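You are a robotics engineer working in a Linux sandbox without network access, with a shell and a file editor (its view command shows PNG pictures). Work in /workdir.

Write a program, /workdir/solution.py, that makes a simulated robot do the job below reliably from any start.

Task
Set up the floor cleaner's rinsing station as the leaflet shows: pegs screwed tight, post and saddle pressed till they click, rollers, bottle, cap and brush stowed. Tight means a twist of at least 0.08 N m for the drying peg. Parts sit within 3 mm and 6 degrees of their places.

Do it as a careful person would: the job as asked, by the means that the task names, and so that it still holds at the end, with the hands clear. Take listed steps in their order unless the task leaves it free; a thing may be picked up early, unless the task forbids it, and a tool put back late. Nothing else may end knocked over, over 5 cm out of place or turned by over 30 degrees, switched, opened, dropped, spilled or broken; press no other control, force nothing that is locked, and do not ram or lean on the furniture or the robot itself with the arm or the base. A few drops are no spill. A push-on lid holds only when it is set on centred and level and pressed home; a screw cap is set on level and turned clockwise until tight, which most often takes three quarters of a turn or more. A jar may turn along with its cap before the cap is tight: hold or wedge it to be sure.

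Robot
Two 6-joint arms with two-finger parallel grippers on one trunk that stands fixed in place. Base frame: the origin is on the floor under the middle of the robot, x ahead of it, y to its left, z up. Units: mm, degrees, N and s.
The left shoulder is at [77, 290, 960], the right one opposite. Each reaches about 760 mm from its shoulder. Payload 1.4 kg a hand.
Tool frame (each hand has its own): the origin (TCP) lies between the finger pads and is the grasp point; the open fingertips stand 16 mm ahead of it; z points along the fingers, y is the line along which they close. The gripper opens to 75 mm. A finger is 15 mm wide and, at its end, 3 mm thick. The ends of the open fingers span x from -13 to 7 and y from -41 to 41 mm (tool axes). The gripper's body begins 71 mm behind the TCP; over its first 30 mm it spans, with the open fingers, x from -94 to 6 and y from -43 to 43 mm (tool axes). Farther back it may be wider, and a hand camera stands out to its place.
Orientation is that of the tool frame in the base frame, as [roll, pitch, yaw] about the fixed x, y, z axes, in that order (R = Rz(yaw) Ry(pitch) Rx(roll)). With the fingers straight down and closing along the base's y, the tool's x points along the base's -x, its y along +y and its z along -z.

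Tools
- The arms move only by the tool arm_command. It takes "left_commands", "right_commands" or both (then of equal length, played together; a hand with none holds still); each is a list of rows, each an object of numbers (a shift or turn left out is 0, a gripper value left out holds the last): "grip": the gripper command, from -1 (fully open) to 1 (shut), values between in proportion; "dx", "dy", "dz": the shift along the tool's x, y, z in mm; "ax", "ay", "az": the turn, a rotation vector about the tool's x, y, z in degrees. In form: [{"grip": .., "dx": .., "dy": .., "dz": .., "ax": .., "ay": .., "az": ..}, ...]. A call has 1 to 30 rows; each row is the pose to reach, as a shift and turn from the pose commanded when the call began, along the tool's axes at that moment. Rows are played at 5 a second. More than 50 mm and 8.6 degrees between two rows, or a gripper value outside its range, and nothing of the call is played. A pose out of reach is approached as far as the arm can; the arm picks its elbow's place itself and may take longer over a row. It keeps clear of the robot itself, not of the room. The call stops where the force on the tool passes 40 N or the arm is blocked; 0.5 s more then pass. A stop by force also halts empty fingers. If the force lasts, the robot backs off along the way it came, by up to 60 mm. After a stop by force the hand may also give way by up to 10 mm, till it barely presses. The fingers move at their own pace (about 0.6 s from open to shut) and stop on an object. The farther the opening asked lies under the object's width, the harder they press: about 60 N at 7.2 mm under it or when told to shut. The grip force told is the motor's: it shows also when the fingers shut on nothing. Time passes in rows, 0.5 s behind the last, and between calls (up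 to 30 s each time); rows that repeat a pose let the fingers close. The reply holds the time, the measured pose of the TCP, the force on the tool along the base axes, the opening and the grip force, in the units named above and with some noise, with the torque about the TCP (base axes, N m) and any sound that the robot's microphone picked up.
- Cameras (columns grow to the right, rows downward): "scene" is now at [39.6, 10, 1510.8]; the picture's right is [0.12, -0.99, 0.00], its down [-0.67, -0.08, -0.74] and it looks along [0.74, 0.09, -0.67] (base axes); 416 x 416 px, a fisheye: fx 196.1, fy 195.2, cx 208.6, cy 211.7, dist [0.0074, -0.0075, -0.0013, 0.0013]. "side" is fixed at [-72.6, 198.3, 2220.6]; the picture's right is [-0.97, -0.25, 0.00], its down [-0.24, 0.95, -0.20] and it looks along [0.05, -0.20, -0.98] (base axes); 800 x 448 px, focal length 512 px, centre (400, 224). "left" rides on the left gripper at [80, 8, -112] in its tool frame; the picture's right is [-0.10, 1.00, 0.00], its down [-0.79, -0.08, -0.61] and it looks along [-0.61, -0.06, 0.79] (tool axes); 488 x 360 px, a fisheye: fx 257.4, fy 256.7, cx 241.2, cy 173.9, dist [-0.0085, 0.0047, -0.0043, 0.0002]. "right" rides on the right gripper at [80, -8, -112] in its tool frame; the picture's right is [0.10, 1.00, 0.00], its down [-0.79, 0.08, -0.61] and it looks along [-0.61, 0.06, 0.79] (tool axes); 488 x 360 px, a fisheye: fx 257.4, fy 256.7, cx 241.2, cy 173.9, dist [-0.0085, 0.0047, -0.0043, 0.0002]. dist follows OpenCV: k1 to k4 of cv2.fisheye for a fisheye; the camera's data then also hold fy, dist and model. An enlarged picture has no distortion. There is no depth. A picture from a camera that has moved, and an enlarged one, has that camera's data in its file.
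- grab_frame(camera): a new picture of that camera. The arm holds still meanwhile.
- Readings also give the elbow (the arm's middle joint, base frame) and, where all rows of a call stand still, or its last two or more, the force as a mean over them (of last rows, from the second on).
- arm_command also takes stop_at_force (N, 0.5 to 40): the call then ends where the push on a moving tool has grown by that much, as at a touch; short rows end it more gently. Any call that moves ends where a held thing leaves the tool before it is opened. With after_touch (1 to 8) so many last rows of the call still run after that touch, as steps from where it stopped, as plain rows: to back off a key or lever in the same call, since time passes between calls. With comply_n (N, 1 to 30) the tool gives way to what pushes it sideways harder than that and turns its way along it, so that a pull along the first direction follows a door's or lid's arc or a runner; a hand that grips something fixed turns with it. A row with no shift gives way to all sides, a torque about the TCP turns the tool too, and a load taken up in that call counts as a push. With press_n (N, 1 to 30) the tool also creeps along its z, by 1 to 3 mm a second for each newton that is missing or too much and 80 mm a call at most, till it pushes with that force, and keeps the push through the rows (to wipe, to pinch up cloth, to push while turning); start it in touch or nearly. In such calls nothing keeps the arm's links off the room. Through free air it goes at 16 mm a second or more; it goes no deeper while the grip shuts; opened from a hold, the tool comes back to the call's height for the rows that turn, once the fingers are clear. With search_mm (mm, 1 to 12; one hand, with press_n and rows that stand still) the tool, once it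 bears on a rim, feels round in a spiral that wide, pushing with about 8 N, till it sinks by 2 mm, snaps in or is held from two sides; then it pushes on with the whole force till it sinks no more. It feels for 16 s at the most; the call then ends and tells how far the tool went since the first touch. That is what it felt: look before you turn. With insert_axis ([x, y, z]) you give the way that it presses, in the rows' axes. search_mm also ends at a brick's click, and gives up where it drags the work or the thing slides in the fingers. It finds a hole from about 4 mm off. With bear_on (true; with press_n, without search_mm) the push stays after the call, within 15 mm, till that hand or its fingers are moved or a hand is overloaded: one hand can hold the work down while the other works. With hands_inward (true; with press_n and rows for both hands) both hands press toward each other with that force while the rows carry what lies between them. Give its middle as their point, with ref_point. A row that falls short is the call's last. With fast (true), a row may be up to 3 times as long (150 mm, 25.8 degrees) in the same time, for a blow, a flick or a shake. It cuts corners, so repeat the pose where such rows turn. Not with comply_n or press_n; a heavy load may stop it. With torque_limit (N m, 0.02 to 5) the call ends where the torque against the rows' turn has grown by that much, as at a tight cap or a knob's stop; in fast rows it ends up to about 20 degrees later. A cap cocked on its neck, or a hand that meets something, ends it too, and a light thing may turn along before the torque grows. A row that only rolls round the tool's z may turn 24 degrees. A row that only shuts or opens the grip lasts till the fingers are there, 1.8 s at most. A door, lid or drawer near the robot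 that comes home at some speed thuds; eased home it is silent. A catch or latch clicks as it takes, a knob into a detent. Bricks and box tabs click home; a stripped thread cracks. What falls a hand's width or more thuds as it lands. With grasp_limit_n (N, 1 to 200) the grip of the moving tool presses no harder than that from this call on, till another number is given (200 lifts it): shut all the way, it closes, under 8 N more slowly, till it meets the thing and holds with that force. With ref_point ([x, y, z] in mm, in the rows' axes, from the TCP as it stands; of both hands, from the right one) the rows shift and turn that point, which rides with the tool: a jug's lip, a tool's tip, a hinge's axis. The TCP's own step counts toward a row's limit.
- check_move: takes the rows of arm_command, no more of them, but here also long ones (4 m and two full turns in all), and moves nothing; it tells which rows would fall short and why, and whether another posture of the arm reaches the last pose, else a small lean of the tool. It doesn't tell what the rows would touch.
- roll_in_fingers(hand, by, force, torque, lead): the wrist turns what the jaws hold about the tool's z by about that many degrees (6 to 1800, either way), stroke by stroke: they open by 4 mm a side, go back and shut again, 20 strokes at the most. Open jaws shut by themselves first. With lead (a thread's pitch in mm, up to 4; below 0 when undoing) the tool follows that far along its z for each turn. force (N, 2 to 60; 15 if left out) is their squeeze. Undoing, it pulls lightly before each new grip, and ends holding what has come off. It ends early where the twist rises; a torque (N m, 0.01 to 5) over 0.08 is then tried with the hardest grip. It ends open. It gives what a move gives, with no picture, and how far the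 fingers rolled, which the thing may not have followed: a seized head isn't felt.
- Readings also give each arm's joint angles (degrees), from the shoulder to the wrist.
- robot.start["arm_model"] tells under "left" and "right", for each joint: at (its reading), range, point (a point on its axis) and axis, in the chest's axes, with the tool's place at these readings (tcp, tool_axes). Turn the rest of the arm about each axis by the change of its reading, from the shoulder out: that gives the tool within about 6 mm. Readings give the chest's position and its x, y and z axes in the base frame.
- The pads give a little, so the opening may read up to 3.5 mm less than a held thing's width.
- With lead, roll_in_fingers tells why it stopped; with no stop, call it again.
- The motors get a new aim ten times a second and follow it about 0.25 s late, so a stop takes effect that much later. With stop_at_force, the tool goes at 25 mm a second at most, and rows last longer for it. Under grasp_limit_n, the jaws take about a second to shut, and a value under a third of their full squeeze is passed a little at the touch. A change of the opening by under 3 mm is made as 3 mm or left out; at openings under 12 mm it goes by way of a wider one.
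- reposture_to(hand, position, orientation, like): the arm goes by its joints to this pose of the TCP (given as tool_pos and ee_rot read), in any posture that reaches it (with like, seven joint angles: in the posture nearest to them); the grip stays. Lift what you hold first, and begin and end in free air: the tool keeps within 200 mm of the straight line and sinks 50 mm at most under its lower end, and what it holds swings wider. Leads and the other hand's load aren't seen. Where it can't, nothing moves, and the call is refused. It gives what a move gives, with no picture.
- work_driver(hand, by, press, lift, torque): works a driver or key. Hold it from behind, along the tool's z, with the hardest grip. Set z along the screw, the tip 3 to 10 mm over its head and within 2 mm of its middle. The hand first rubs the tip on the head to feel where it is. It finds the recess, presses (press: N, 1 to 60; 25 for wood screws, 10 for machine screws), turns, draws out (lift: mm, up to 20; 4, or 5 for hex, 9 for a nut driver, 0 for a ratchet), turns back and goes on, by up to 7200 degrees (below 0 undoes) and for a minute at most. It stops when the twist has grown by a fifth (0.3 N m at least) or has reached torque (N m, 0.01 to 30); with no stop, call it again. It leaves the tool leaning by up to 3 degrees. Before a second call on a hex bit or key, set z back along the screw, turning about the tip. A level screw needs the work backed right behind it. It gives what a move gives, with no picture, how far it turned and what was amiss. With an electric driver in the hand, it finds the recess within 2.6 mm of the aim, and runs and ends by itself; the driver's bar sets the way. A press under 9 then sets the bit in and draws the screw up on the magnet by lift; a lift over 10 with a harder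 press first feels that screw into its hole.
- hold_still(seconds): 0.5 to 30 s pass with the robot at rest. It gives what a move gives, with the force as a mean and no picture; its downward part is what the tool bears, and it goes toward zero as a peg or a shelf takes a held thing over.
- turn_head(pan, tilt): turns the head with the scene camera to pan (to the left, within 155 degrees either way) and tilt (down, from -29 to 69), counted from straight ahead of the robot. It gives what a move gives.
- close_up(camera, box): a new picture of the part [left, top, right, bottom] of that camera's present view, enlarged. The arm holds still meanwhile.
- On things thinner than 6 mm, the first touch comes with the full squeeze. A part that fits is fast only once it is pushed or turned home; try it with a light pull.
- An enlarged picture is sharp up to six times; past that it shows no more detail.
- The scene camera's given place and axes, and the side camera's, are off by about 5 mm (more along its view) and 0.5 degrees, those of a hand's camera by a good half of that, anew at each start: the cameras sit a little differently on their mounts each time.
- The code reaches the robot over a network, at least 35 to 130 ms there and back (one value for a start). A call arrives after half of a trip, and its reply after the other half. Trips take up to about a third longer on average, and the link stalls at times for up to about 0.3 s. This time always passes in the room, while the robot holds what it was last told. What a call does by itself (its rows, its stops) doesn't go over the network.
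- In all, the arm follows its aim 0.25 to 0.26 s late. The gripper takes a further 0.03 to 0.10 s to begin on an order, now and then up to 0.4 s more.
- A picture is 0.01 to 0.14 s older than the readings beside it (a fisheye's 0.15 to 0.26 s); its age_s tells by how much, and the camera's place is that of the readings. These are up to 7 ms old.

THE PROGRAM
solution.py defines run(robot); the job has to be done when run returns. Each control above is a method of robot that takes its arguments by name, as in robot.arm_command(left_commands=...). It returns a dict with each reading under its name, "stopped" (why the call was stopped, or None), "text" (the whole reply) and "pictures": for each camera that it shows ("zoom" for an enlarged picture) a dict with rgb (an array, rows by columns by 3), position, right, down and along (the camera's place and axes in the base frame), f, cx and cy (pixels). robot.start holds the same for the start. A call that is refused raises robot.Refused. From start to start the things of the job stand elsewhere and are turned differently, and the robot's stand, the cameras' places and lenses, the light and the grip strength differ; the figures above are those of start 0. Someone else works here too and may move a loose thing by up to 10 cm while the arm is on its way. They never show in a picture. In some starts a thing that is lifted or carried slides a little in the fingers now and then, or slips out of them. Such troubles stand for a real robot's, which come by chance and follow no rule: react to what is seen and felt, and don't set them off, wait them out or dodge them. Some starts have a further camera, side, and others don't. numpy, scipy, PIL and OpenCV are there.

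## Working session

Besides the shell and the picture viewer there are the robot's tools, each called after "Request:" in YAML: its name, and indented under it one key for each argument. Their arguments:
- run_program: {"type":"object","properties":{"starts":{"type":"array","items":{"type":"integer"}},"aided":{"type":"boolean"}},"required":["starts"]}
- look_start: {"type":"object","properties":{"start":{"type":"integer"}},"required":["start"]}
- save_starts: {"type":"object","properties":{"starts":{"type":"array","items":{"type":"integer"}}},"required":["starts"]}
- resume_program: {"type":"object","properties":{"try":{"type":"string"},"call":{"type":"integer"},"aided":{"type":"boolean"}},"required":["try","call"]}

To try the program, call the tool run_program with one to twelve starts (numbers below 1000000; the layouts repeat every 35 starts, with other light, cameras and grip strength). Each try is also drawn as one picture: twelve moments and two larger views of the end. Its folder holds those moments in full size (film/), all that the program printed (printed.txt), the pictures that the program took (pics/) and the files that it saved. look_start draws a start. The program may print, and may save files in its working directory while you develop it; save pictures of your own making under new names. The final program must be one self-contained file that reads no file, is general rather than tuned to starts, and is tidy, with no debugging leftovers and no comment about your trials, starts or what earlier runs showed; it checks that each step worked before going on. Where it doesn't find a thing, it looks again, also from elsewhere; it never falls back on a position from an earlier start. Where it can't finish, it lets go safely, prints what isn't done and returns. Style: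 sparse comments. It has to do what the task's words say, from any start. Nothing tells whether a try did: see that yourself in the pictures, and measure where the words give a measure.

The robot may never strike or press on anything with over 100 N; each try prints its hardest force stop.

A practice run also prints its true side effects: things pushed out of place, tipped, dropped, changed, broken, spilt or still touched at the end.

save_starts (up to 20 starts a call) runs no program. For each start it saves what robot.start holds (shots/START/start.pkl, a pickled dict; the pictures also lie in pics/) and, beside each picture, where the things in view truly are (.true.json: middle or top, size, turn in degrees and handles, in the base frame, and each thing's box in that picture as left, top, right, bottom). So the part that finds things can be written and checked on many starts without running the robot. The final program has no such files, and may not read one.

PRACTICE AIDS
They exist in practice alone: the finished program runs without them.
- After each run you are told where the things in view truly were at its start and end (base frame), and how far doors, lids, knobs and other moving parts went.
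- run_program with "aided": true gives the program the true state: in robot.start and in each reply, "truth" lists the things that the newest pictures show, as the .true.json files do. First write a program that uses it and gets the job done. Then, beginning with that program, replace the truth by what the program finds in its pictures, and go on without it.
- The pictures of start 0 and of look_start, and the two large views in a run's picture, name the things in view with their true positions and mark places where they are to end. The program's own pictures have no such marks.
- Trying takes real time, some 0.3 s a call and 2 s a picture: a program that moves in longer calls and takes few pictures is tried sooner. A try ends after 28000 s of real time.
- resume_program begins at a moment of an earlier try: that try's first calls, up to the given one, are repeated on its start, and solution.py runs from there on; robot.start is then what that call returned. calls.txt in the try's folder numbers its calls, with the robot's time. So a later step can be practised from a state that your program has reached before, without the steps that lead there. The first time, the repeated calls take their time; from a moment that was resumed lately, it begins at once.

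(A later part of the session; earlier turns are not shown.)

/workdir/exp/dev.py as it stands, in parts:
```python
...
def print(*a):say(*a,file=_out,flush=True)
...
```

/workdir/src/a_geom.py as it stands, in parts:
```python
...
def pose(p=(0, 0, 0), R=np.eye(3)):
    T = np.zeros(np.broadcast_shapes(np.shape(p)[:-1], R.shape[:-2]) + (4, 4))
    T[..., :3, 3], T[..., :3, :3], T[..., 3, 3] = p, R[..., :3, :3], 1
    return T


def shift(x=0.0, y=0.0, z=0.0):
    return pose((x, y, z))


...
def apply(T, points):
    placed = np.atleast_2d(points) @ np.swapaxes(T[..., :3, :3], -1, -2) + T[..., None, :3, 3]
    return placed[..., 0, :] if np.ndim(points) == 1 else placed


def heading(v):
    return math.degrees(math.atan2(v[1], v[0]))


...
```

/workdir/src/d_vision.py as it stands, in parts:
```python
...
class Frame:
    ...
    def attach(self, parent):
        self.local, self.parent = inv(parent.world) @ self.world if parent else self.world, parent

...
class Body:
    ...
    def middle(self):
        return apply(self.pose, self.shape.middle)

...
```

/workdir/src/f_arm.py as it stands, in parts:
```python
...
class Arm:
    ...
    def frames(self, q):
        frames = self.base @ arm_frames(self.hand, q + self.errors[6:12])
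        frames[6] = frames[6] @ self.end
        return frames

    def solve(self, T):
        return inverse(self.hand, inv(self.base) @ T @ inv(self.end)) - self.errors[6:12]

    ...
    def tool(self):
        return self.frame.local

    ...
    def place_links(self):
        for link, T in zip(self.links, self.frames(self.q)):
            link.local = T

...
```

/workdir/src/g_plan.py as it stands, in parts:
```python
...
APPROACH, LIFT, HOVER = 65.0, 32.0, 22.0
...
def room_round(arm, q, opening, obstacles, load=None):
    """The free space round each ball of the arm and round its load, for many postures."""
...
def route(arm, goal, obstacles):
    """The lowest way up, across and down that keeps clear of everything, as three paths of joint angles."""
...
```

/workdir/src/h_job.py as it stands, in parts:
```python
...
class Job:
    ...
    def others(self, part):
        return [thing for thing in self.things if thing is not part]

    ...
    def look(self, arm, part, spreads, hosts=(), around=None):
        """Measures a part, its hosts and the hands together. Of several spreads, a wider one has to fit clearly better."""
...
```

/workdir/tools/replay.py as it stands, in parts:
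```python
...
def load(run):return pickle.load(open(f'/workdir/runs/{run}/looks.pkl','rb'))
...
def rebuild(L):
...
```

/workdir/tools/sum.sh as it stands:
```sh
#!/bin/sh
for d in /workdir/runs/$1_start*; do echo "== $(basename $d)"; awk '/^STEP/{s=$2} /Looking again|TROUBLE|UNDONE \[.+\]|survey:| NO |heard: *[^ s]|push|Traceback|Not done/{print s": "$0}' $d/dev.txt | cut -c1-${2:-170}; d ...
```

```bash
cd /workdir && for f in core data det crop show replay mont; do echo "#### $f"; cat tools/$f.py; done; ls runs | tail -30; ls shots | head -40; df -h . | tail -1
```

```text
#### core
import os;os.environ['OPENBLAS_NUM_THREADS']='1'
import sys,glob,json,pickle,time;sys.path.insert(0,'/workdir/tools')
from mont import mont
for f in sorted(glob.glob('/workdir/src/*.py')):exec(compile(open(f).read(),f,'exec'))
cv2.setNumThreads(1)
np.set_printoptions(precision=2,suppress=True,linewidth=200)
KINDS={k.name.split()[-1]:k for k in (TRAY,FOOT,TROUGH,PLATE,PEG,POST,SADDLE,ROLLER,BOTTLE,CAP,BRUSH)}
def true_thing(t):
    k=KINDS.get(t['name'].split()[-1])
    if k:
        R=rot(Z*t['yaw'])@rot(X*t['tilt']);return Thing(k,pose(np.array(t['centre'])-R@(Z*t['size'][2]/2),R))
def layout(s):
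    T={}
    for f in glob.glob(f'/workdir/shots/{s}/pics/*.true.json'):
        for t in json.load(open(f))['things']: T[(t['name'],tuple(t['centre']))]=t
    return [x for x in map(true_thing,T.values()) if x]
class Fake:
    def __init__(s,n):s.start=pickle.load(open(f'/workdir/shots/{n}/start.pkl','rb'))
    def reposture_to(s,**k):return s.start
#### data
from replay import *
def surveys(pat='*'):
    for f in sorted(glob.glob(f'/workdir/runs/{pat}/surveys.pkl')):
        for k,S in enumerate(pickle.load(open(f,'rb'))):yield f.split('/')[3],k,S
def things_of(S):return [t for t in map(true_thing,S['truth']) if t]
#### det
from data import *
from multiprocessing import Pool
def one(a):
    run,k,S=a;t0=time.time();v=View(pic(S),Frame(S['cam']));ts=layout(int(run.split('start')[1])%35) or things_of(S);fit=Fit([v.frame.loosen((4,4,6,.4,.4,.4))])
    for t in sorted(ts,key=lambda t:t.kind is not FOOT):
        if t.kind in(FOOT,PLATE,BOTTLE):fit.add(t,[(v,ts)])
    top=find_tabletop(v);ev=Evidence(v,top,[]);things=[];out=f'{run[9:]} {top[0]} '
    for kind in KIT:
        m=find(kind,[ev],things);t=Thing(kind,m.pose);things.append(t);ev.cover(t)
        d=min([kind.difference(x.pose,t.pose) if kind is not TRAY else norm(x.pose[:3,3]-t.pose[:3,3]) for x in ts if x.kind is kind]+[99])
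        out+=f'{kind.name.split()[-1][:3]} {d:.0f}:'+'/'.join('%.0f'%(100*x) for x in (m.merit,m.colour,m.support))+' '
    im=v.rgb[...,::-1].copy()
    for t in things:
        for u in Trace(v,t,things).pixels():cv2.circle(im,tuple(u.round().astype(int)),1,(0,0,255),-1)
    return out+'%.0fs'%(time.time()-t0),im[100:750,150:1550]
if __name__=='__main__':
    R=Pool(2).map(one,[a for a in surveys(sys.argv[1]) if a[1]==0],1)
    for o,_ in R:print(o)
    mont([i for _,i in R[:6]],'/workdir/v/a.png',2,.55)
#### crop
from data import *
def crop(run,k,which=(0,),size=380,LL={}):
    if run not in LL:LL[run]=load(run)
    L=LL[run][k];job,arm,part,hosts=rebuild(L);job.look(arm,part,L['spreads'],hosts);fit,views=job.last_fit;out=[]
    for w in which:
        v=views[w];uv=v.project(apply(part.pose,part.shape.outposts));c=(uv.min(0)+uv.max(0))/2;s=size/(np.ptp(uv,axis=0).max()*1.15)
        M=np.array([[s,0,size/2-s*c[0]],[0,s,size/2-s*c[1]]]);im=cv2.warpAffine((255*(v.rgb[...,::-1]/255.)**.7).astype('u1'),M,(size,size),flags=cv2.INTER_CUBIC)
        for t in fit.traces:
            if t.view is v and t.body is part:
                for u in t.pixels()[::2]*s+M[:,2]:cv2.circle(im,tuple(int(x) for x in u*16),10,(0,0,255),-1,cv2.LINE_AA,4)
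        out.append(im)
    return out
def which(run,name,LL={}):
    return [k for k,L in enumerate(load(run)) if name in L['things'][L['part']][0]]
#### show
import sys,pickle,cv2,numpy as np
sys.path.insert(0,'/workdir/tools');from mont import mont
L=pickle.load(open(f'/workdir/runs/{sys.argv[1]}/looks.pkl','rb'));ims=[]
for k in sys.argv[2:]:
    for v in L[int(k.rstrip('p'))]['views']:
        im=cv2.imdecode(v['jpg'],1);s=488/im.shape[0];im=cv2.resize((255*(im/255.)**.75).astype('u1'),None,fx=s,fy=s)
        for uv in v['uv'] if k[-1]!='p' else []:
            for u in (uv[::2]+.5)*s-.5:cv2.circle(im,tuple(int(c) for c in np.clip(u,-99,999)*16),10,(0,0,255),-1,cv2.LINE_AA,4)
        cv2.putText(im,k,(3,16),0,.6,(0,255,255),2);ims.append(im)
mont(ims,'/workdir/v/a.png',4 if len(ims)>4 else 2,.8 if len(ims)>4 else 1)
#### replay
from core import *
BY={k.name:k for k in list(KINDS.values())+[SOCKET]}
def load(run):return pickle.load(open(f'/workdir/runs/{run}/looks.pkl','rb'))
def pic(v):return dict(v,rgb=cv2.imdecode(v['jpg'],1)[...,::-1])
def rebuild(L):
    job=Job.__new__(Job);R=Fake(0);job.robot=R;job.arms=[Arm(R,h) for h in SIDE]
    for a,d in zip(job.arms,L['arms']):
        for k,v in d.items():setattr(a,k,v)
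        a.camera.frame.local=d['mount']
        for l,T in zip(a.links,a.frames(a.q)):l.local=T
    arm=[a for a in job.arms if a.hand==L['hand']][0]
    job.things=[Thing(BY[n],T) for n,T,_ in L['things']];foot=job.all(FOOT)[0];job.placed={0:foot}
    for t,(n,T,st) in zip(job.things,L['things']):
        if st=='held':arm.held=t;t.frame.attach(arm.frame)
        elif st:t.frame.attach(foot.frame)
    job.scene=Camera(R,'scene',R.start['pictures']['scene']);job.scene.frame.local=L['views'][1]['cam']
    for c,v in zip((arm.camera,job.scene,[a for a in job.arms if a is not arm][0].camera),L['views']):c.view=lambda *a,V=View(pic(v),c.frame):V
    return job,arm,job.things[L['part']],[job.things[k] for k in L['hosts']]
def true_of(L,t):
    c=[x for x in map(true_thing,L['truth']) if x and x.kind is t.kind]
    return min(c,key=lambda x:norm(x.middle-t.middle)) if c else None
def draw(fit,views,size=700):
    ims=[]
    for v in views:
        s=size/v.rgb.shape[1];im=cv2.resize((255*(v.rgb[...,::-1]/255.)**.6).astype('u1'),None,fx=s,fy=s,interpolation=cv2.INTER_CUBIC)
        for t in fit.traces:
            if t.view is v:
                for u in (t.pixels()+.5)*s-.5:cv2.circle(im,tuple(int(c) for c in np.clip(u,-99,1999)*16),10,(0,0,255) if t.body is fit.traces[-1].body else(0,255,0),-1,cv2.LINE_AA,4)
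        ims.append(im)
    return ims
if __name__=='__main__':
    LL=load(sys.argv[1]);ims=[]
    for k in map(int,sys.argv[2:]):
        L=LL[k];job,arm,part,hosts=rebuild(L);tr=true_of(L,part);b=part.middle;t0=time.time()
        ok=job.look(arm,part,L['spreads'],hosts);fit,views=job.last_fit
        print(k,part.kind.name,ok,[round(t.support,2) for t in fit.traces],'was',b-tr.middle,'now',part.middle-tr.middle,'%.1fs'%(time.time()-t0))
        ims+=draw(fit,views)
    mont(ims[-len(views):],'/workdir/v/a.png',len(views))
#### mont
import sys,cv2,numpy as np
def mont(files,out,cols=2,scale=1.0):
    ims=[cv2.imread(f) if isinstance(f,str) else f for f in files]
    ims=[cv2.resize(i,None,fx=scale,fy=scale,interpolation=cv2.INTER_CUBIC if scale>1 else cv2.INTER_AREA) for i in ims]
    h=max(i.shape[0] for i in ims);w=max(i.shape[1] for i in ims)
    rows=(len(ims)+cols-1)//cols
    M=np.zeros((rows*h,cols*w,3),np.uint8)
    for k,i in enumerate(ims):
        if isinstance(files[k],str): cv2.putText(i,'/'.join(files[k].split('/')[-3::2]),(3,12),0,.4,(0,0,255),1)
        M[k//cols*h:k//cols*h+i.shape[0],k%cols*w:k%cols*w+i.shape[1]]=i
    cv2.imwrite(out,M)
if __name__=='__main__':
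    mont(sys.argv[4:],sys.argv[1],int(sys.argv[2]),float(sys.argv[3]))
001_start0
003_start0
004_start0
004_start12
004_start3
004_start5
005_start0
006_start0
007_start0
008_start0
008_start3
009_start0
010_start0
011_start0
012_start0
013_start0
013_start3
014_start1
014_start12
014_start2
014_start35
014_start4
014_start5
014_start6
014_start7
014_start8
014_start9
0
1
10
11
12
13
14
15
16
17
18
19
2
3
4
5
6
7
8
9
/dev/vda        252G  2.8G   79G   4% /
```

```bash
cd /workdir && tools/sum.sh 014 | head -80; grep -n "stroke" runs/014_start0/dev.txt | head -30
```

```text
== 014_start1
== 014_start12
5:    [343] heard: thud, thud
5:  look33 [345] t619 r post NO poH17 poS4 d [0.0, 0.0, 0.0, 0.0, 0.0, 0.0] arm [-0.7, 0.4, 0.9] 0.2 host [] cpu0.1
5: Looking again: the parking post did not stay where it was put
5:   survey: drying peg [205.5  -20.94 806.49] -> [210. -33. 806.] [0. 0. 1.]
5:   survey: drying peg [ 243.62 -200.84  806.6 ] -> [ 235. -215.  806.] [0. 0. 1.]
5:   survey: station foot [287.07 -97.75 765.  ] -> [ 286. -116.  765.] [0. 0. 1.]
5:   survey: parking saddle [504. 271. 760.] -> [405. 235. 764.] [ 0.99  0.16 -0.03]
5:   survey: lost parking post
5: Looking again: cannot find the parking post
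5: Looking again: cannot find the parking post
5: Looking again: cannot find the parking post
5: Looking again: cannot find the parking post
5: Looking again: cannot find the parking post
5: UNDONE [5, 6, 7, 8, 9, 10, 11]
== 014_start2
6: Looking again: the left arm was stopped: stopped in row 16 (left hand): the force on the tool passed its limit at 40 N (the readings are from after the stop); the comm
6:   survey: drying peg [540.57  72.18 806.29] -> [543.  69. 806.] [0. 0. 1.]
6:   survey: parking post [532.85 -19.58 821.48] -> [538. -23. 821.] [0. 0. 1.]
6:   survey: station foot [465.04 -10.72 764.99] -> [470. -16. 765.] [0. 0. 1.]
7: Looking again: the roller is not home yet
== 014_start35
11:    [723] heard: thud
11: Looking again: the right arm was stopped: stopped in row 6 (right hand): the held thing left the tool; the commanded pose is now the measured one
11:   survey: tray [447.48 312.2  746.  ] -> [444. 308. 746.] [0. 0. 1.]
11:   survey: brush [422.35 -36.76 984.02] -> [350. -25. 810.] [-0.98 -0.21  0.07]
11:  look69 [745] t1015 l brush NO brH13 brS28 d [0.0, 0.0, 0.0, 0.0, 0.0, 0.0] arm [1.8, 2.9, -2.2] 0.5 host [] cpu0.1
11: Looking again: the brush is not where it was
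11:   survey: lost tray
11:  look70 [762] t1044 l brush NO brH13 brS32 d [0.0, 0.0, 0.0, 0.0, 0.0, 0.0] arm [0.0, 0.0, 0.0] 0.0 host [] cpu0.1
11: Looking again: the brush is not where it was
11:  look71 [779] t1073 l brush NO brH12 brS28 d [0.0, 0.0, 0.0, 0.0, 0.0, 0.0] arm [0.0, 0.0, 0.0] 0.0 host [] cpu0.1
11: Looking again: the brush is not where it was
11:  look72 [796] t1103 l brush NO brH12 brS31 d [0.0, 0.0, 0.0, 0.0, 0.0, 0.0] arm [0.0, 0.0, 0.0] 0.0 host [] cpu0.1
11: Looking again: the brush is not where it was
11:  look73 [813] t1132 l brush NO brH13 brS30 d [0.0, 0.0, 0.0, 0.0, 0.0, 0.0] arm [0.0, 0.0, 0.0] 0.0 host [] cpu0.1
11: Looking again: the brush is not where it was
11: UNDONE [11]
== 014_start4
6: Looking again: the parking saddle does not go in
== 014_start5
== 014_start6
== 014_start7
7: Looking again: the right arm was stopped: stopped in row 4 (right hand): the held thing left the tool; the commanded pose is now the measured one
7:   survey: roller [ 524.49 -283.51  886.09] -> [ 506. -357.  813.] [0. 0. 1.]
8: Looking again: the roller is not home yet
== 014_start8
7: Looking again: the roller is not home yet
== 014_start9
3: Looking again: the drying peg is not home yet
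11:   survey: lost traygrep: runs/014_start0/dev.txt: No such file or directory
```

```bash
cd /workdir && grep -h -E "stroke|level|wiggled|SEATED drying" runs/014_start9/dev.txt | sed -n 5,70p | cut -c1-150; echo; grep -h -E "stroke" runs/014_start4/dev.txt | cut -c1-150
```

```text
   level -3 height 0.7 [-0.16  0.92] [0.1 0.7 3.4]
   level 2 height 10.7 [-0.64  0.72] [1.1 0.2 1.9]
   wiggled, height 6.4
   level -3 height 5.8 [ 0.76 -0.95] [ 1.5 -0.1  2.5]
   stroke 60 twist 0.05 0.05 [-0.9  1.   4.3  0.6 -0.1  0.1] [-1.2 -0.3 -4.4] 16.8 
   stroke 180 twist 0.09 0.07 [-1.5  1.1  0.8 -0.2  0.  -0.1] [-3.  -4.9  0.6] 16.9 
   stroke 300 twist 0.09 0.07 [-1.1  0.5  0.8  0.2 -0.3  0.4] [-2.6 -3.7  0.4] 16.9 
   stroke 420 twist 0.03 0.02 [-0.5  0.9  2.1  0.2  0.1  0. ] [-2.6 -2.   0.2] 16.9 
   stroke 540 twist 0.07 0.05 [-0.8  0.7  0.7  0.2  0.2  0.2] [-3.8 -4.2  0.4] 16.9 
   stroke 660 twist 0.08 0.07 [-0.1  0.9  1.1  0.1  0.1  0.1] [-1.4 -3.1 -0.4] 16.9 
   stroke 780 twist 0.00 -0.01 [-0.7  0.9  0.7  0.   0.4  0.1] [-2.  -3.1 -0.3] 16.9 
   stroke 900 twist 0.05 0.04 [-1.1  0.4  3.9  0.2  0.3  0.2] [-2.9 -3.3  0.6] 16.9 
   stroke 1020 twist 0.04 0.04 [-1.3  0.7  3.   0.3 -0.1  0.1] [-0.3 -1.1  1.4] 17.1 
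   stroke 1140 twist 0.14 0.13 [ 0.1  0.8  0.3 -0.  -0.   0.5] [-2.4 -4.5  0.5] 16.9 
   stroke 1260 twist 0.09 0.06 [ 0.6  0.9  4.6 -0.2  0.   0.8] [-6.6 -9.2 -0.8] 16.9 
   stroke 1380 twist 0.17 0.19 [-0.4  1.4  6.5  0.3 -0.6  0.6] [6.  4.8 1.8] 16.9 
   stroke 1500 twist 0.09 0.08 [-1.6  0.8 -1.1  0.1  0.1  0.8] [-0.8 -1.2  0.7] 16.9 
   stroke 1620 twist 0.21 0.17 [-1.9  1.1 -0.3  0.1  0.4  0.9] [-6.9 -7.2  0.3] 16.9 
   stroke 1740 twist 0.11 0.10 [ 0.4  0.1 -0.1  0.1  0.3  0.7] [-2.6 -2.8 -1.3] 16.9 
   stroke 1860 twist 0.17 0.16 [-0.3  0.7  5.5  0.3 -0.5  0.9] [-1.7 -2.7 -0.2] 16.9 
   SEATED drying peg False [0.02 0.   0.46] [0.01 0.22]
   stroke 60 twist 0.20 0.20 [ 1.2 -3.6  3.3 -0.9 -0.   1.4] [-2.7 -0.3  1. ] 16.8 
   stroke 180 twist 0.14 0.14 [ 1.4 -4.2  4.  -1.   0.   0.7] [-1.9  0.2  0.7] 16.9 
   stroke 300 twist 0.14 0.14 [ 1.  -2.4  4.4 -0.9  0.1  0.9] [-2.4  0.7  0.6] 16.9 
   stroke 420 twist 0.14 0.13 [0.7 0.3 0.8 0.1 0.5 1.3] [-2.1  0.7  0.6] 17.1 
   stroke 540 twist 0.14 0.14 [ 0.4 -0.6  2.  -0.2 -0.1  1. ] [-1.9  1.3  0.4] 16.9 
   stroke 660 twist 0.23 0.23 [ 1.1  0.1  2.4 -0.3  0.3  1.3] [-1.6 -0.2  1.3] 17.1 
   stroke 780 twist 0.16 0.15 [ 0.6 -0.2  1.8 -0.3  0.5  1.3] [-2.3  1.1  0.7] 17.1 
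   stroke 900 twist 0.09 0.09 [ 0.2 -2.2  2.7 -0.4  0.2  1.1] [-2.9  1.5  0.1] 17.1 
   stroke 1020 twist 0.19 0.19 [ 1.1 -1.7  2.7 -0.4  0.2  1. ] [-2.9  1.2  1.1] 17.1 
   stroke 1140 twist 0.18 0.18 [ 1.3 -2.7  4.9 -0.8 -0.4  0.4] [ 2.5 -2.6  0.8] 16.9 
   SEATED drying peg True [0.14 0.1  0.34] [-0.04  0.28]
   level 2 height 8.6 [ 0.76 -1.13] [0.5 0.5 0.9]
   wiggled, height 6.4
   level -3 height 6.1 [ 0.37 -1.25] [0.2 0.4 2.7]
   stroke 60 twist 0.05 0.05 [ 2.7 -1.6  3.8 -0.2 -0.9  0.4] [1.1 1.1 0.2] 16.8 
   stroke 180 twist 0.06 0.06 [ 1.9 -0.8  1.7 -0.2 -0.6  0.2] [1.4 0.8 1.7] 17.1 
   stroke 300 twist 0.02 0.02 [ 3.  -1.1  4.9 -0.2 -1.2 -0.1] [5.2 2.2 0.3] 17.1 
   stroke 420 twist 0.03 0.03 [ 2.1 -0.8  2.2 -0.1 -0.6  0.1] [1.3 1.  0.7] 17.1 
   stroke 540 twist 0.04 0.04 [ 2.5 -1.   3.5 -0.2 -1.  -0.1] [-0.7  0.2 -0.7] 17.2 
   stroke 660 twist 0.00 0.00 [ 2.9 -1.4  0.9 -0.1 -1.2 -0.4] [0.9 0.6 0.1] 17.2 
   stroke 780 twist 0.06 0.06 [ 2.1 -1.   2.7 -0.1 -0.9  0.3] [1.1 0.6 1.8] 17.1 
   stroke 900 twist 0.04 0.04 [ 2.8 -1.2  3.3 -0.3 -1.   0.2] [ 0.9  0.2 -0.1] 17.1 
   stroke 1020 twist 0.02 0.02 [ 3.1 -1.1  2.4 -0.1 -0.9  0.2] [-0.3  0.1  0.4] 17.1 
   stroke 1140 twist 0.18 0.18 [ 2.3 -1.   3.1 -0.1 -0.7  0.7] [-2.6 -1.2  0.8] 17.1 
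   stroke 1260 twist 0.14 0.14 [ 1.9 -0.8  2.4 -0.1 -0.6  0.6] [-1.5 -0.7 -1. ] 17.2 
   SEATED drying peg True [0.17 0.24 0.29] [-0.14  0.33]
   level 14 height 19.6 [ 0.27 -1.26] [-1.6  1.3  2.9]
   wiggled, height 14.2
   level -3 height 1.1 [-0.65 -1.86] [-2.2  1.4  2.1]
   level 4.5 height 9.9 [ 0.17 -0.15] [-0.7  0.   0.7]
   wiggled, height 7.7
   level 4.5 height 10.3 [1.1  0.05] [ 0.1 -1.6  2. ]
   wiggled, height 5.9
   level -3 height 1.2 [-0.06 -0.  ] [-2.  -0.1  2.2]
   level 70 height 73.0 [0.58 1.  ] [0.2 0.5 0. ]
   wiggled, height 66.3
   level -3 height -2.4 [1.59 0.78] [3.7 3.7 1.2]
   level 70 height 69.5 [0.3  0.16] [ 0.4 -1.1 -0.6]
   level -3 height -1.8 [0.6 0.7] [-0.2 -0.6  1.1]
   level 8 height 8.9 [0.17 0.15] [ 0.3  0.2 -1.2]
   level -3 height -0.2 [0.68 0.82] [-0.6 -0.7  1. ]
   level 9 height 12.4 [ 0.19 -0.08] [0.2 0.4 1.1]
   wiggled, height 10.9
   level -3 height 0.8 [ 0.15 -0.23] [-4.6 -4.1  0.3]
   level 22 height 21.7 [ 0.15 -1.84] [ 0.5 -0.1 -0.5]

   stroke 60 twist 0.11 0.10 [-0.1 -1.2  3.7 -0.1  0.3  0.3] [ 0.2 -2.9 -2.4] 16.9 
   stroke 180 twist 0.08 0.07 [-1.5 -1.   5.  -0.2  0.8  0.3] [-0.8 -2.1  2.1] 17.2 
   stroke 300 twist 0.06 0.06 [-1.2 -0.9  3.2 -0.4  0.5 -0.1] [-0.3 -0.2  2.7] 17.2 
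   stroke 420 twist 0.08 0.06 [-1.2 -1.   3.  -0.2  0.7  0.2] [-3.7 -4.7  0. ] 17.2 
   stroke 540 twist 0.01 -0.01 [-1.3 -1.2  2.9 -0.2  0.4  0.2] [-5.  -4.2  2.5] 17.2 
   stroke 660 twist 0.05 0.05 [-3.  -0.8  2.1 -0.1  0.5  0.1] [-1.6 -0.6  2.2] 17.3 
   stroke 780 twist 0.04 0.04 [-0.6 -1.2  2.5 -0.1  0.2 -0.1] [-1.6 -1.2  1. ] 17.2 
   stroke 900 twist 0.09 0.07 [-0.8 -1.   2.8 -0.4  0.2  0.5] [-1.  -3.8  2.8] 17.2 
   stroke 1020 twist 0.02 0.02 [-0.2 -1.   3.7 -0.5  0.2  0.5] [-1.3 -0.4  3.3] 17.2 
   stroke 1140 twist 0.22 0.21 [ 1.8 -0.8  3.6 -0.2 -0.5  1. ] [-0.1 -2.1 -0.3] 17.1 
   stroke 1260 twist 0.08 0.07 [ 1.4 -1.4  3.5 -0.2 -0.2  1.2] [-3.  -3.8  1.9] 17.1 
   stroke 1380 twist 0.09 0.09 [ 2.4 -1.3  4.5 -0.3 -0.5  0.9] [-2.1 -1.8  0.2] 17.1 
   stroke 1500 twist 0.22 0.22 [ 1.7 -1.4  3.8 -0.4 -0.5  1.2] [2.3 3.1 1.1] 17.1 
   stroke 1620 twist 0.15 0.14 [ 1.6 -1.   3.9 -0.5 -0.6  1.3] [-0.4 -2.6  0.4] 17.1 
   stroke 60 twist 0.01 -0.01 [-1.4  0.7  4.  -0.1  0.2  0.4] [-3.7 -4.3  1.6] 16.9 
   stroke 180 twist 0.05 0.05 [ 0.7 -0.7  2.8  0.3  0.1 -0.3] [1.5 2.2 0.5] 17.1 
   stroke 300 twist 0.01 0.00 [-0.3  0.7  0.4  0.1  0.3  0.2] [-2.9 -1.4  0.1] 17.1 
   stroke 420 twist 0.07 0.05 [0.1 0.5 0.2 0.1 0.1 0.2] [-4.9 -6.6  1.1] 17.1 
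   stroke 540 twist 0.06 0.05 [-0.3  0.5  1.9  0.2  0.   0.4] [-1.1 -3.3  1.3] 17.1 
   stroke 660 twist 0.03 0.02 [-0.4  0.9  0.1  0.1  0.2 -0.1] [-2.3 -3.7  1.2] 17.1 
   stroke 780 twist 0.08 0.06 [-0.7  0.6  4.3  0.2 -0.5  0. ] [-4.  -5.4  1.1] 17.1 
   stroke 900 twist 0.15 0.11 [-1.1  1.2  1.5  0.1 -0.2  0.1] [-5.6 -7.3 -0.6] 17.1 
   stroke 1020 twist 0.08 0.07 [-0.5  0.5  1.1  0.1 -0.3 -0.1] [-2.  -3.4  0.2] 17.1 
   stroke 1140 twist 0.22 0.20 [-1.   1.3  1.7 -0.  -0.   0.6] [-2.8 -4.9 -0.7] 17.1 
   stroke 1260 twist 0.15 0.15 [-0.4  0.8  4.8  0.1 -0.5  0.8] [1.1 0.6 0.8] 17.1 
```

```bash
cd /workdir && grep -h -E "^   press|^   push|SEATED park" runs/014_start{1,2,4}/dev.txt | cut -c1-150; ls runs/014_start12; sed -n '/STEP 5/,$p' runs/014_start12/dev.txt | head -12 | cut -c1-220
```

```text
   press 6 [1.25 1.62 7.07] [-10.  11. -26.   5.   2.  -0.] 
   press 11 [-0.83  0.48 11.77] [-13.  24. -46.  10.   2.   1.] 
   press 16 [ 0.55 -0.49 17.07] [-24.  37. -66.  14.   3.   0.] snap
   SEATED parking post True [-0.   -0.13  0.27] [0.2  0.03]
   press 6 [0.07 0.64 8.62] [ -5.   9. -32.   6.   1.   0.] 
   press 11 [-2.2  -0.13  9.68] [ -8.  15. -46.  10.   2.   1.] 
   press 16 [ 2.51  1.5  19.06] [-23.  28. -75.  15.   4.   0.] snap
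   SEATED parking saddle True [ 0.05 -0.07  0.45] [0.27 0.02]
   press 6 [-1.73  1.38  6.24] [-19.  12. -39.   4.   5.  -1.] 
   press 11 [-3.8   1.78 12.96] [-44.  34. -79.   9.  12.  -1.] 
   press 16 [-1.4   1.34 18.21] [ -71.   56. -108.   15.   19.   -1.] snap
   SEATED parking post True [0.35 0.6  0.21] [-0.16  0.21]
   press 6 [-3.36  2.02  6.49] [-12.  11. -40.   5.   5.  -0.] 
   press 11 [-2.04  0.7  11.41] [-34.  32. -83.  11.  13.  -0.] 
   press 16 [-2.07  0.26 16.8 ] [ -57.   51. -118.   16.   19.   -1.] 
   press 20 [-2.72  1.08 22.01] [ -79.   67. -143.   20.   25.   -2.] 
   press 23 [ 0.18  0.91 21.68] [ -93.   83. -153.   24.   28.   -2.] 
   press 6 [-1.08  0.78  6.53] [-15.  15. -46.   6.   7.  -0.] 
   press 11 [-2.04  1.2  11.39] [-31.  30. -83.  11.  13.  -0.] 
   press 16 [ 0.96 -1.48 16.09] [ -51.   50. -118.   16.   18.   -0.] snap
   SEATED parking saddle True [-0.31  0.03  0.44] [-0.09  0.1 ]
   press 6 [-0.33  0.56  4.39] [-12.   7. -19.   3.   4.   1.] 
   press 11 [-1.2   0.86 10.91] [-29.  18. -41.   7.  10.   3.] 
   press 16 [ 1.32 -0.69 15.78] [-47.  26. -55.   9.  14.   3.] snap
   SEATED parking post True [ 0.1   0.34 -0.03] [-0.    0.17]
   press 6 [-0.72  0.32  6.57] [ -7.   9. -19.   3.   3.   1.] 
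   press 11 [-1.57  1.3  11.18] [-22.  19. -40.   6.   8.   2.] 
   press 16 [-2.81  1.93 18.16] [-42.  32. -61.  10.  13.   3.] snap
   SEATED parking saddle True [-0.13 -0.26  0.59] [0.04 0.38]
calls.txt
dev.txt
film
film.png
looks.pkl
pics
printed.txt
solution.py
surveys.pkl
STEP 5 parking post 312
 look30 [317] t576 r post ok poH77 poS63 d [-1.9, 0.2, 0.0, 0.1, -0.1, -0.1] arm [-3.5, -1.0, -4.5] 0.8 host [] cpu0.1
 look31 [335] t609 r post* ok trH39 trS54 poH74 poS67 d [0.3, -1.1, 3.7, -5.6, -2.7, 8.9] arm [-0.9, -3.8, -1.2] 0.8 host [0.2] cpu0.4
 look32 [340] t614 r post* ok trH55 trS54 poH72 poS66 d [-0.1, -0.1, 0.0, -0.1, -0.1, 0.1] arm [0.0, -0.9, -0.2] 0.2 host [0.2] cpu0.4
   [343] heard: thud, thud
 look33 [345] t619 r post NO poH17 poS4 d [0.0, 0.0, 0.0, 0.0, 0.0, 0.0] arm [-0.7, 0.4, 0.9] 0.2 host [] cpu0.1
Looking again: the parking post did not stay where it was put
  survey: drying peg [205.5  -20.94 806.49] -> [210. -33. 806.] [0. 0. 1.]
  survey: drying peg [ 243.62 -200.84  806.6 ] -> [ 235. -215.  806.] [0. 0. 1.]
  survey: station foot [287.07 -97.75 765.  ] -> [ 286. -116.  765.] [0. 0. 1.]
  survey: parking saddle [504. 271. 760.] -> [405. 235. 764.] [ 0.99  0.16 -0.03]
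  survey: lost parking post
```

```bash
cd /workdir && sed -n 312,346p runs/014_start12/calls.txt | cut -c1-200; cat > /tmp/r12.py <<'E'
from replay import *
LL=load('014_start12')
for k in (29,30,31,32,33):
    L=LL[k];print(k,[(t['name'].split()[-1],t['centre']) for t in L['truth'] if t['name'].split()[-1] in('foot','saddle','post')],[(a['hand'],a['q'].round()) for a in L['arms']])
job,arm,part,hosts=rebuild(LL[30]);print(part.pose,arm.tool)
job,arm,part,hosts=rebuild(LL[31]);print(part.pose,arm.tool,part.frame.local)
E
PYTHONPATH=tools python3 /tmp/r12.py
```

```text
312 562.2 s close_up
313 566.5 s arm_command
314 572.1 s arm_command
315 576.0 s arm_command
316 576.1 s close_up
317 576.2 s close_up
318 577.3 s arm_command
319 578.1 s arm_command
320 580.0 s arm_command
321 580.9 s arm_command
322 581.7 s arm_command
323 582.5 s arm_command
324 588.3 s arm_command
325 590.2 s arm_command
326 596.0 s arm_command
327 599.2 s arm_command
328 604.8 s arm_command
329 605.8 s arm_command
330 606.5 s arm_command
331 607.3 s arm_command
332 608.1 s arm_command
333 608.9 s arm_command
334 609.0 s close_up
335 609.0 s close_up
336 612.0 s arm_command
337 612.8 s arm_command
338 613.6 s arm_command
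339 613.7 s close_up
340 613.8 s close_up
341 616.1 s arm_command
342 617.1 s arm_command
343 618.9 s arm_command
344 619.0 s close_up
345 619.0 s close_up
346 624.7 s arm_commandTraceback (most recent call last):
  File "/tmp/r12.py", line 1, in <module>
    from replay import *
  File "/workdir/tools/replay.py", line 1, in <module>
    from core import *
  File "/workdir/tools/core.py", line 3, in <module>
    from mont import mont
  File "/workdir/tools/mont.py", line 1, in <module>
    import sys,cv2,numpy as np
ModuleNotFoundError: No module named 'cv2'
```

```bash
cd /workdir && printf '#!/bin/sh\ncd /workdir; PYTHONPATH=/workdir/tools:$PYTHONPATH exec python3 "$@"\n' > py && chmod +x py && ./py /tmp/r12.py
```

```text
29 [('foot', [287.0, -98.0, 765.0]), ('post', [504.0, 149.0, 759.0]), ('saddle', [504.0, 271.0, 760.0])] [('left', array([ -6., -14., 117.,  68., -43., -83.])), ('right', array([ 61.,  13., 108.,  57., -10., -57.]))]
30 [('foot', [287.0, -98.0, 765.0]), ('post', [504.0, 149.0, 759.0]), ('saddle', [504.0, 271.0, 760.0])] [('left', array([ 62., -23., 118.,  50.,   5.,   7.])), ('right', array([31., 65., 53., 37., 41., 54.]))]
31 [('foot', [286.0, -116.0, 765.0]), ('post', [243.0, -329.0, 834.0]), ('saddle', [405.0, 235.0, 764.0])] [('left', array([ -6., -14., 117.,  68., -43., -82.])), ('right', array([-40.,  20., 127.,  65.,  26., -39.]))]
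32 [('foot', [286.0, -116.0, 765.0]), ('post', [245.0, -329.0, 829.0]), ('saddle', [405.0, 235.0, 764.0])] [('left', array([ -6., -14., 117.,  68., -43., -82.])), ('right', array([-38.,  27., 121.,  69.,  25., -30.]))]
33 [('foot', [286.0, -116.0, 765.0]), ('post', [-99.0, -544.0, 15.0]), ('saddle', [405.0, 235.0, 764.0])] [('left', array([ -6., -14., 117.,  68., -43., -82.])), ('right', array([-43.,  30., 109.,  80.,  22., -25.]))]
[[  1.    -0.     0.07 499.61]
 [  0.07   0.    -1.   211.85]
 [  0.     1.     0.   759.  ]
 [  0.     0.     0.     1.  ]] [[  0.05  -1.    -0.05 509.8 ]
 [ -0.64  -0.07   0.76  62.98]
 [ -0.76  -0.    -0.64 802.73]
 [  0.     0.     0.     1.  ]]
[[  -1.     -0.01   -0.    245.48]
 [   0.01   -1.      0.   -327.71]
 [  -0.      0.      1.    775.52]
 [   0.      0.      0.      1.  ]] [[  -0.01    1.     -0.    244.92]
 [   0.76    0.01    0.64 -328.53]
 [   0.64    0.01   -0.76  874.8 ]
 [   0.      0.      0.      1.  ]] [[  0.01  -0.76   0.65 -63.41]
 [ -1.    -0.01   0.     0.  ]
 [  0.01  -0.65  -0.76  76.39]
 [  0.     0.     0.     1.  ]]
```

```bash
cd /workdir && cat > /tmp/r12.py <<'E'
from replay import *
LL=load('014_start12')
job,arm,part,hosts=rebuild(LL[30]);job.look(arm,part,LL[30]['spreads'],hosts)
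for t in job.things:print(t.kind.name,t.middle.round(),round(heading(t.pose[:3,0])))
T=arm.tool@shift(z=65);arm.goal=arm.q=arm.solve(T);arm.place_links();arm.held=part;part.frame.attach(arm.frame);arm.opening=40
arm.goal=arm.q=arm.solve(shift(z=LIFT)@T);arm.place_links()
goal=LL[31]['arms'][1]['goal'];obs=job.others(part)
for name,path in zip('uad',route(arm,goal,obs)):
    for q in path[::2]:
        F=arm.frames(q)[6];P=apply(F@part.frame.local,part.shape.corners);r=room_round(arm,q[None],40,obs,part)[0]
        print(name,q.round(),F[:3,3].round(),'low',P[np.argmin(P[:,2])].round(),'room %.0f'%r.min(),r.argmin(),len(r))
E
./py /tmp/r12.py
```

```text
station foot [287. -98. 765.] 102
rinsing trough [354. -84. 779.] -78
scrubbing plate [355. -85. 789.] -77
roller [ 452. -346.  813.] -121
roller [ 462. -494.  813.] 0
bottle [ 336. -352.  803.] 172
measuring cap [ 323. -450.  755.] 19
brush [ 374. -470.  811.] -87
parking post [502. 149. 759.] 4
parking saddle [504. 271. 760.] 132
drying peg [ 244. -201.  807.] 102
drying peg [206. -21. 806.] 102
tray [ 370. -421.  746.] -87
a [35. 74. 39. 39. 39. 49.] [502. 111. 788.] low [487.  85. 776.] room 30 72 113
a [33. 72. 40. 40. 39. 48.] [509.  94. 795.] low [529. 195. 781.] room 32 108 113
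a [32. 70. 42. 41. 39. 46.] [514.  77. 802.] low [539. 177. 787.] room 32 108 113
a [30. 69. 44. 42. 39. 44.] [519.  59. 809.] low [548. 158. 792.] room 32 108 113
a [28. 67. 46. 43. 39. 43.] [523.  42. 816.] low [556. 139. 797.] room 32 108 113
a [26. 65. 47. 44. 39. 41.] [526.  24. 823.] low [563. 119. 802.] room 32 108 113
a [25. 63. 49. 45. 39. 40.] [528.   7. 830.] low [569. 100. 808.] room 32 108 113
a [23. 61. 51. 46. 39. 38.] [530. -11. 837.] low [574.  80. 813.] room 32 108 113
a [21. 60. 52. 47. 39. 37.] [530. -28. 844.] low [579.  61. 818.] room 32 108 113
a [19. 58. 54. 48. 39. 35.] [530. -45. 851.] low [582.  41. 823.] room 32 108 113
a [17. 56. 56. 49. 39. 34.] [529. -61. 858.] low [584.  22. 827.] room 32 108 113
a [16. 54. 58. 50. 39. 32.] [528. -78. 865.] low [585.   3. 832.] room 32 108 113
a [14. 53. 59. 51. 39. 31.] [525. -94. 871.] low [586. -17. 837.] room 32 108 113
a [12. 51. 61. 52. 39. 29.] [ 522. -110.  878.] low [585. -35. 842.] room 32 108 113
a [10. 49. 63. 53. 39. 28.] [ 518. -125.  885.] low [584. -54. 846.] room 32 108 113
a [ 8. 47. 65. 54. 39. 26.] [ 514. -140.  892.] low [581. -72. 850.] room 32 108 113
a [ 7. 46. 66. 55. 39. 25.] [ 509. -155.  898.] low [578. -90. 855.] room 32 108 113
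a [ 5. 44. 68. 56. 40. 23.] [ 503. -169.  905.] low [ 574. -108.  859.] room 32 108 113
a [ 3. 42. 70. 57. 40. 22.] [ 497. -182.  911.] low [ 569. -125.  863.] room 32 108 113
a [ 1. 40. 72. 58. 40. 20.] [ 491. -196.  917.] low [ 564. -141.  867.] room 32 108 113
a [-1. 38. 73. 59. 40. 19.] [ 483. -208.  923.] low [ 558. -157.  871.] room 32 108 113
a [-2. 37. 75. 60. 40. 17.] [ 476. -220.  929.] low [ 551. -173.  875.] room 32 108 113
a [-4. 35. 77. 61. 40. 16.] [ 468. -232.  935.] low [ 543. -188.  879.] room 32 108 113
a [-6. 33. 79. 62. 40. 14.] [ 459. -242.  941.] low [ 535. -202.  882.] room 32 108 113
a [-8. 31. 80. 63. 40. 13.] [ 451. -253.  947.] low [ 526. -215.  886.] room 32 108 113
a [-9. 30. 82. 64. 40. 11.] [ 442. -262.  952.] low [ 517. -228.  889.] room 32 108 113
a [-11.  28.  84.  65.  40.  10.] [ 432. -271.  958.] low [ 507. -241.  892.] room 32 108 113
a [-13.  26.  85.  66.  40.   8.] [ 423. -280.  963.] low [ 497. -252.  895.] room 32 108 113
a [-15.  24.  87.  67.  40.   6.] [ 413. -288.  968.] low [ 486. -263.  898.] room 32 108 113
a [-17.  23.  89.  68.  40.   5.] [ 403. -295.  973.] low [ 475. -273.  901.] room 32 108 113
a [-18.  21.  91.  69.  40.   3.] [ 393. -301.  977.] low [ 464. -282.  904.] room 32 108 113
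a [-20.  19.  92.  70.  40.   2.] [ 383. -307.  982.] low [ 453. -290.  906.] room 32 108 113
a [-22.  17.  94.  71.  40.   0.] [ 373. -312.  986.] low [ 441. -298.  908.] room 32 108 113
a [-24.  16.  96.  72.  40.  -1.] [ 363. -317.  990.] low [ 429. -305.  911.] room 32 108 113
a [-26.  14.  98.  73.  40.  -3.] [ 353. -321.  994.] low [ 417. -311.  913.] room 32 108 113
a [-27.  12.  99.  74.  40.  -4.] [ 343. -325.  998.] low [ 405. -316.  915.] room 32 108 113
a [-29.  10. 101.  75.  40.  -6.] [ 334. -328. 1002.] low [ 393. -321.  917.] room 32 108 113
a [-31.   8. 103.  76.  40.  -7.] [ 324. -330. 1005.] low [ 381. -325.  918.] room 32 108 113
a [-33.   7. 105.  77.  40.  -9.] [ 315. -332. 1008.] low [ 369. -328.  920.] room 32 108 113
a [-34.   5. 106.  78.  40. -10.] [ 305. -333. 1011.] low [ 358. -330.  921.] room 32 108 113
a [-36.   3. 108.  79.  40. -12.] [ 296. -334. 1014.] low [ 346. -332.  922.] room 32 108 113
a [-38.   1. 110.  80.  40. -13.] [ 287. -334. 1016.] low [ 335. -333.  923.] room 32 108 113
a [-40.  -0. 111.  81.  40. -15.] [ 279. -334. 1018.] low [ 324. -333.  924.] room 32 108 113
a [-42.  -2. 113.  82.  40. -16.] [ 271. -333. 1020.] low [ 313. -332.  925.] room 32 108 113
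a [-43.  -4. 115.  83.  40. -18.] [ 263. -332. 1022.] low [ 302. -331.  926.] room 32 108 113
a [-45.  -6. 117.  84.  40. -19.] [ 255. -331. 1023.] low [ 292. -330.  926.] room 32 108 113
a [-47.  -7. 118.  85.  40. -21.] [ 248. -329. 1025.] low [ 283. -327.  927.] room 32 108 113
d [-46.  -5. 119.  85.  36. -26.] [ 245. -328. 1010.] low [ 264. -324.  908.] room 32 108 113
d [-42.   4. 118.  86.  29. -35.] [ 245. -328.  980.] low [ 236. -320.  877.] room 32 108 113
d [-40.  11. 119.  83.  26. -39.] [ 245. -328.  950.] low [ 261. -317.  849.] room 32 108 113
d [-40.  14. 123.  76.  26. -39.] [ 245. -328.  920.] low [ 261. -317.  819.] room 32 108 113
d [-40.  18. 126.  69.  26. -39.] [ 245. -328.  890.] low [ 261. -317.  789.] room 32 108 113
```

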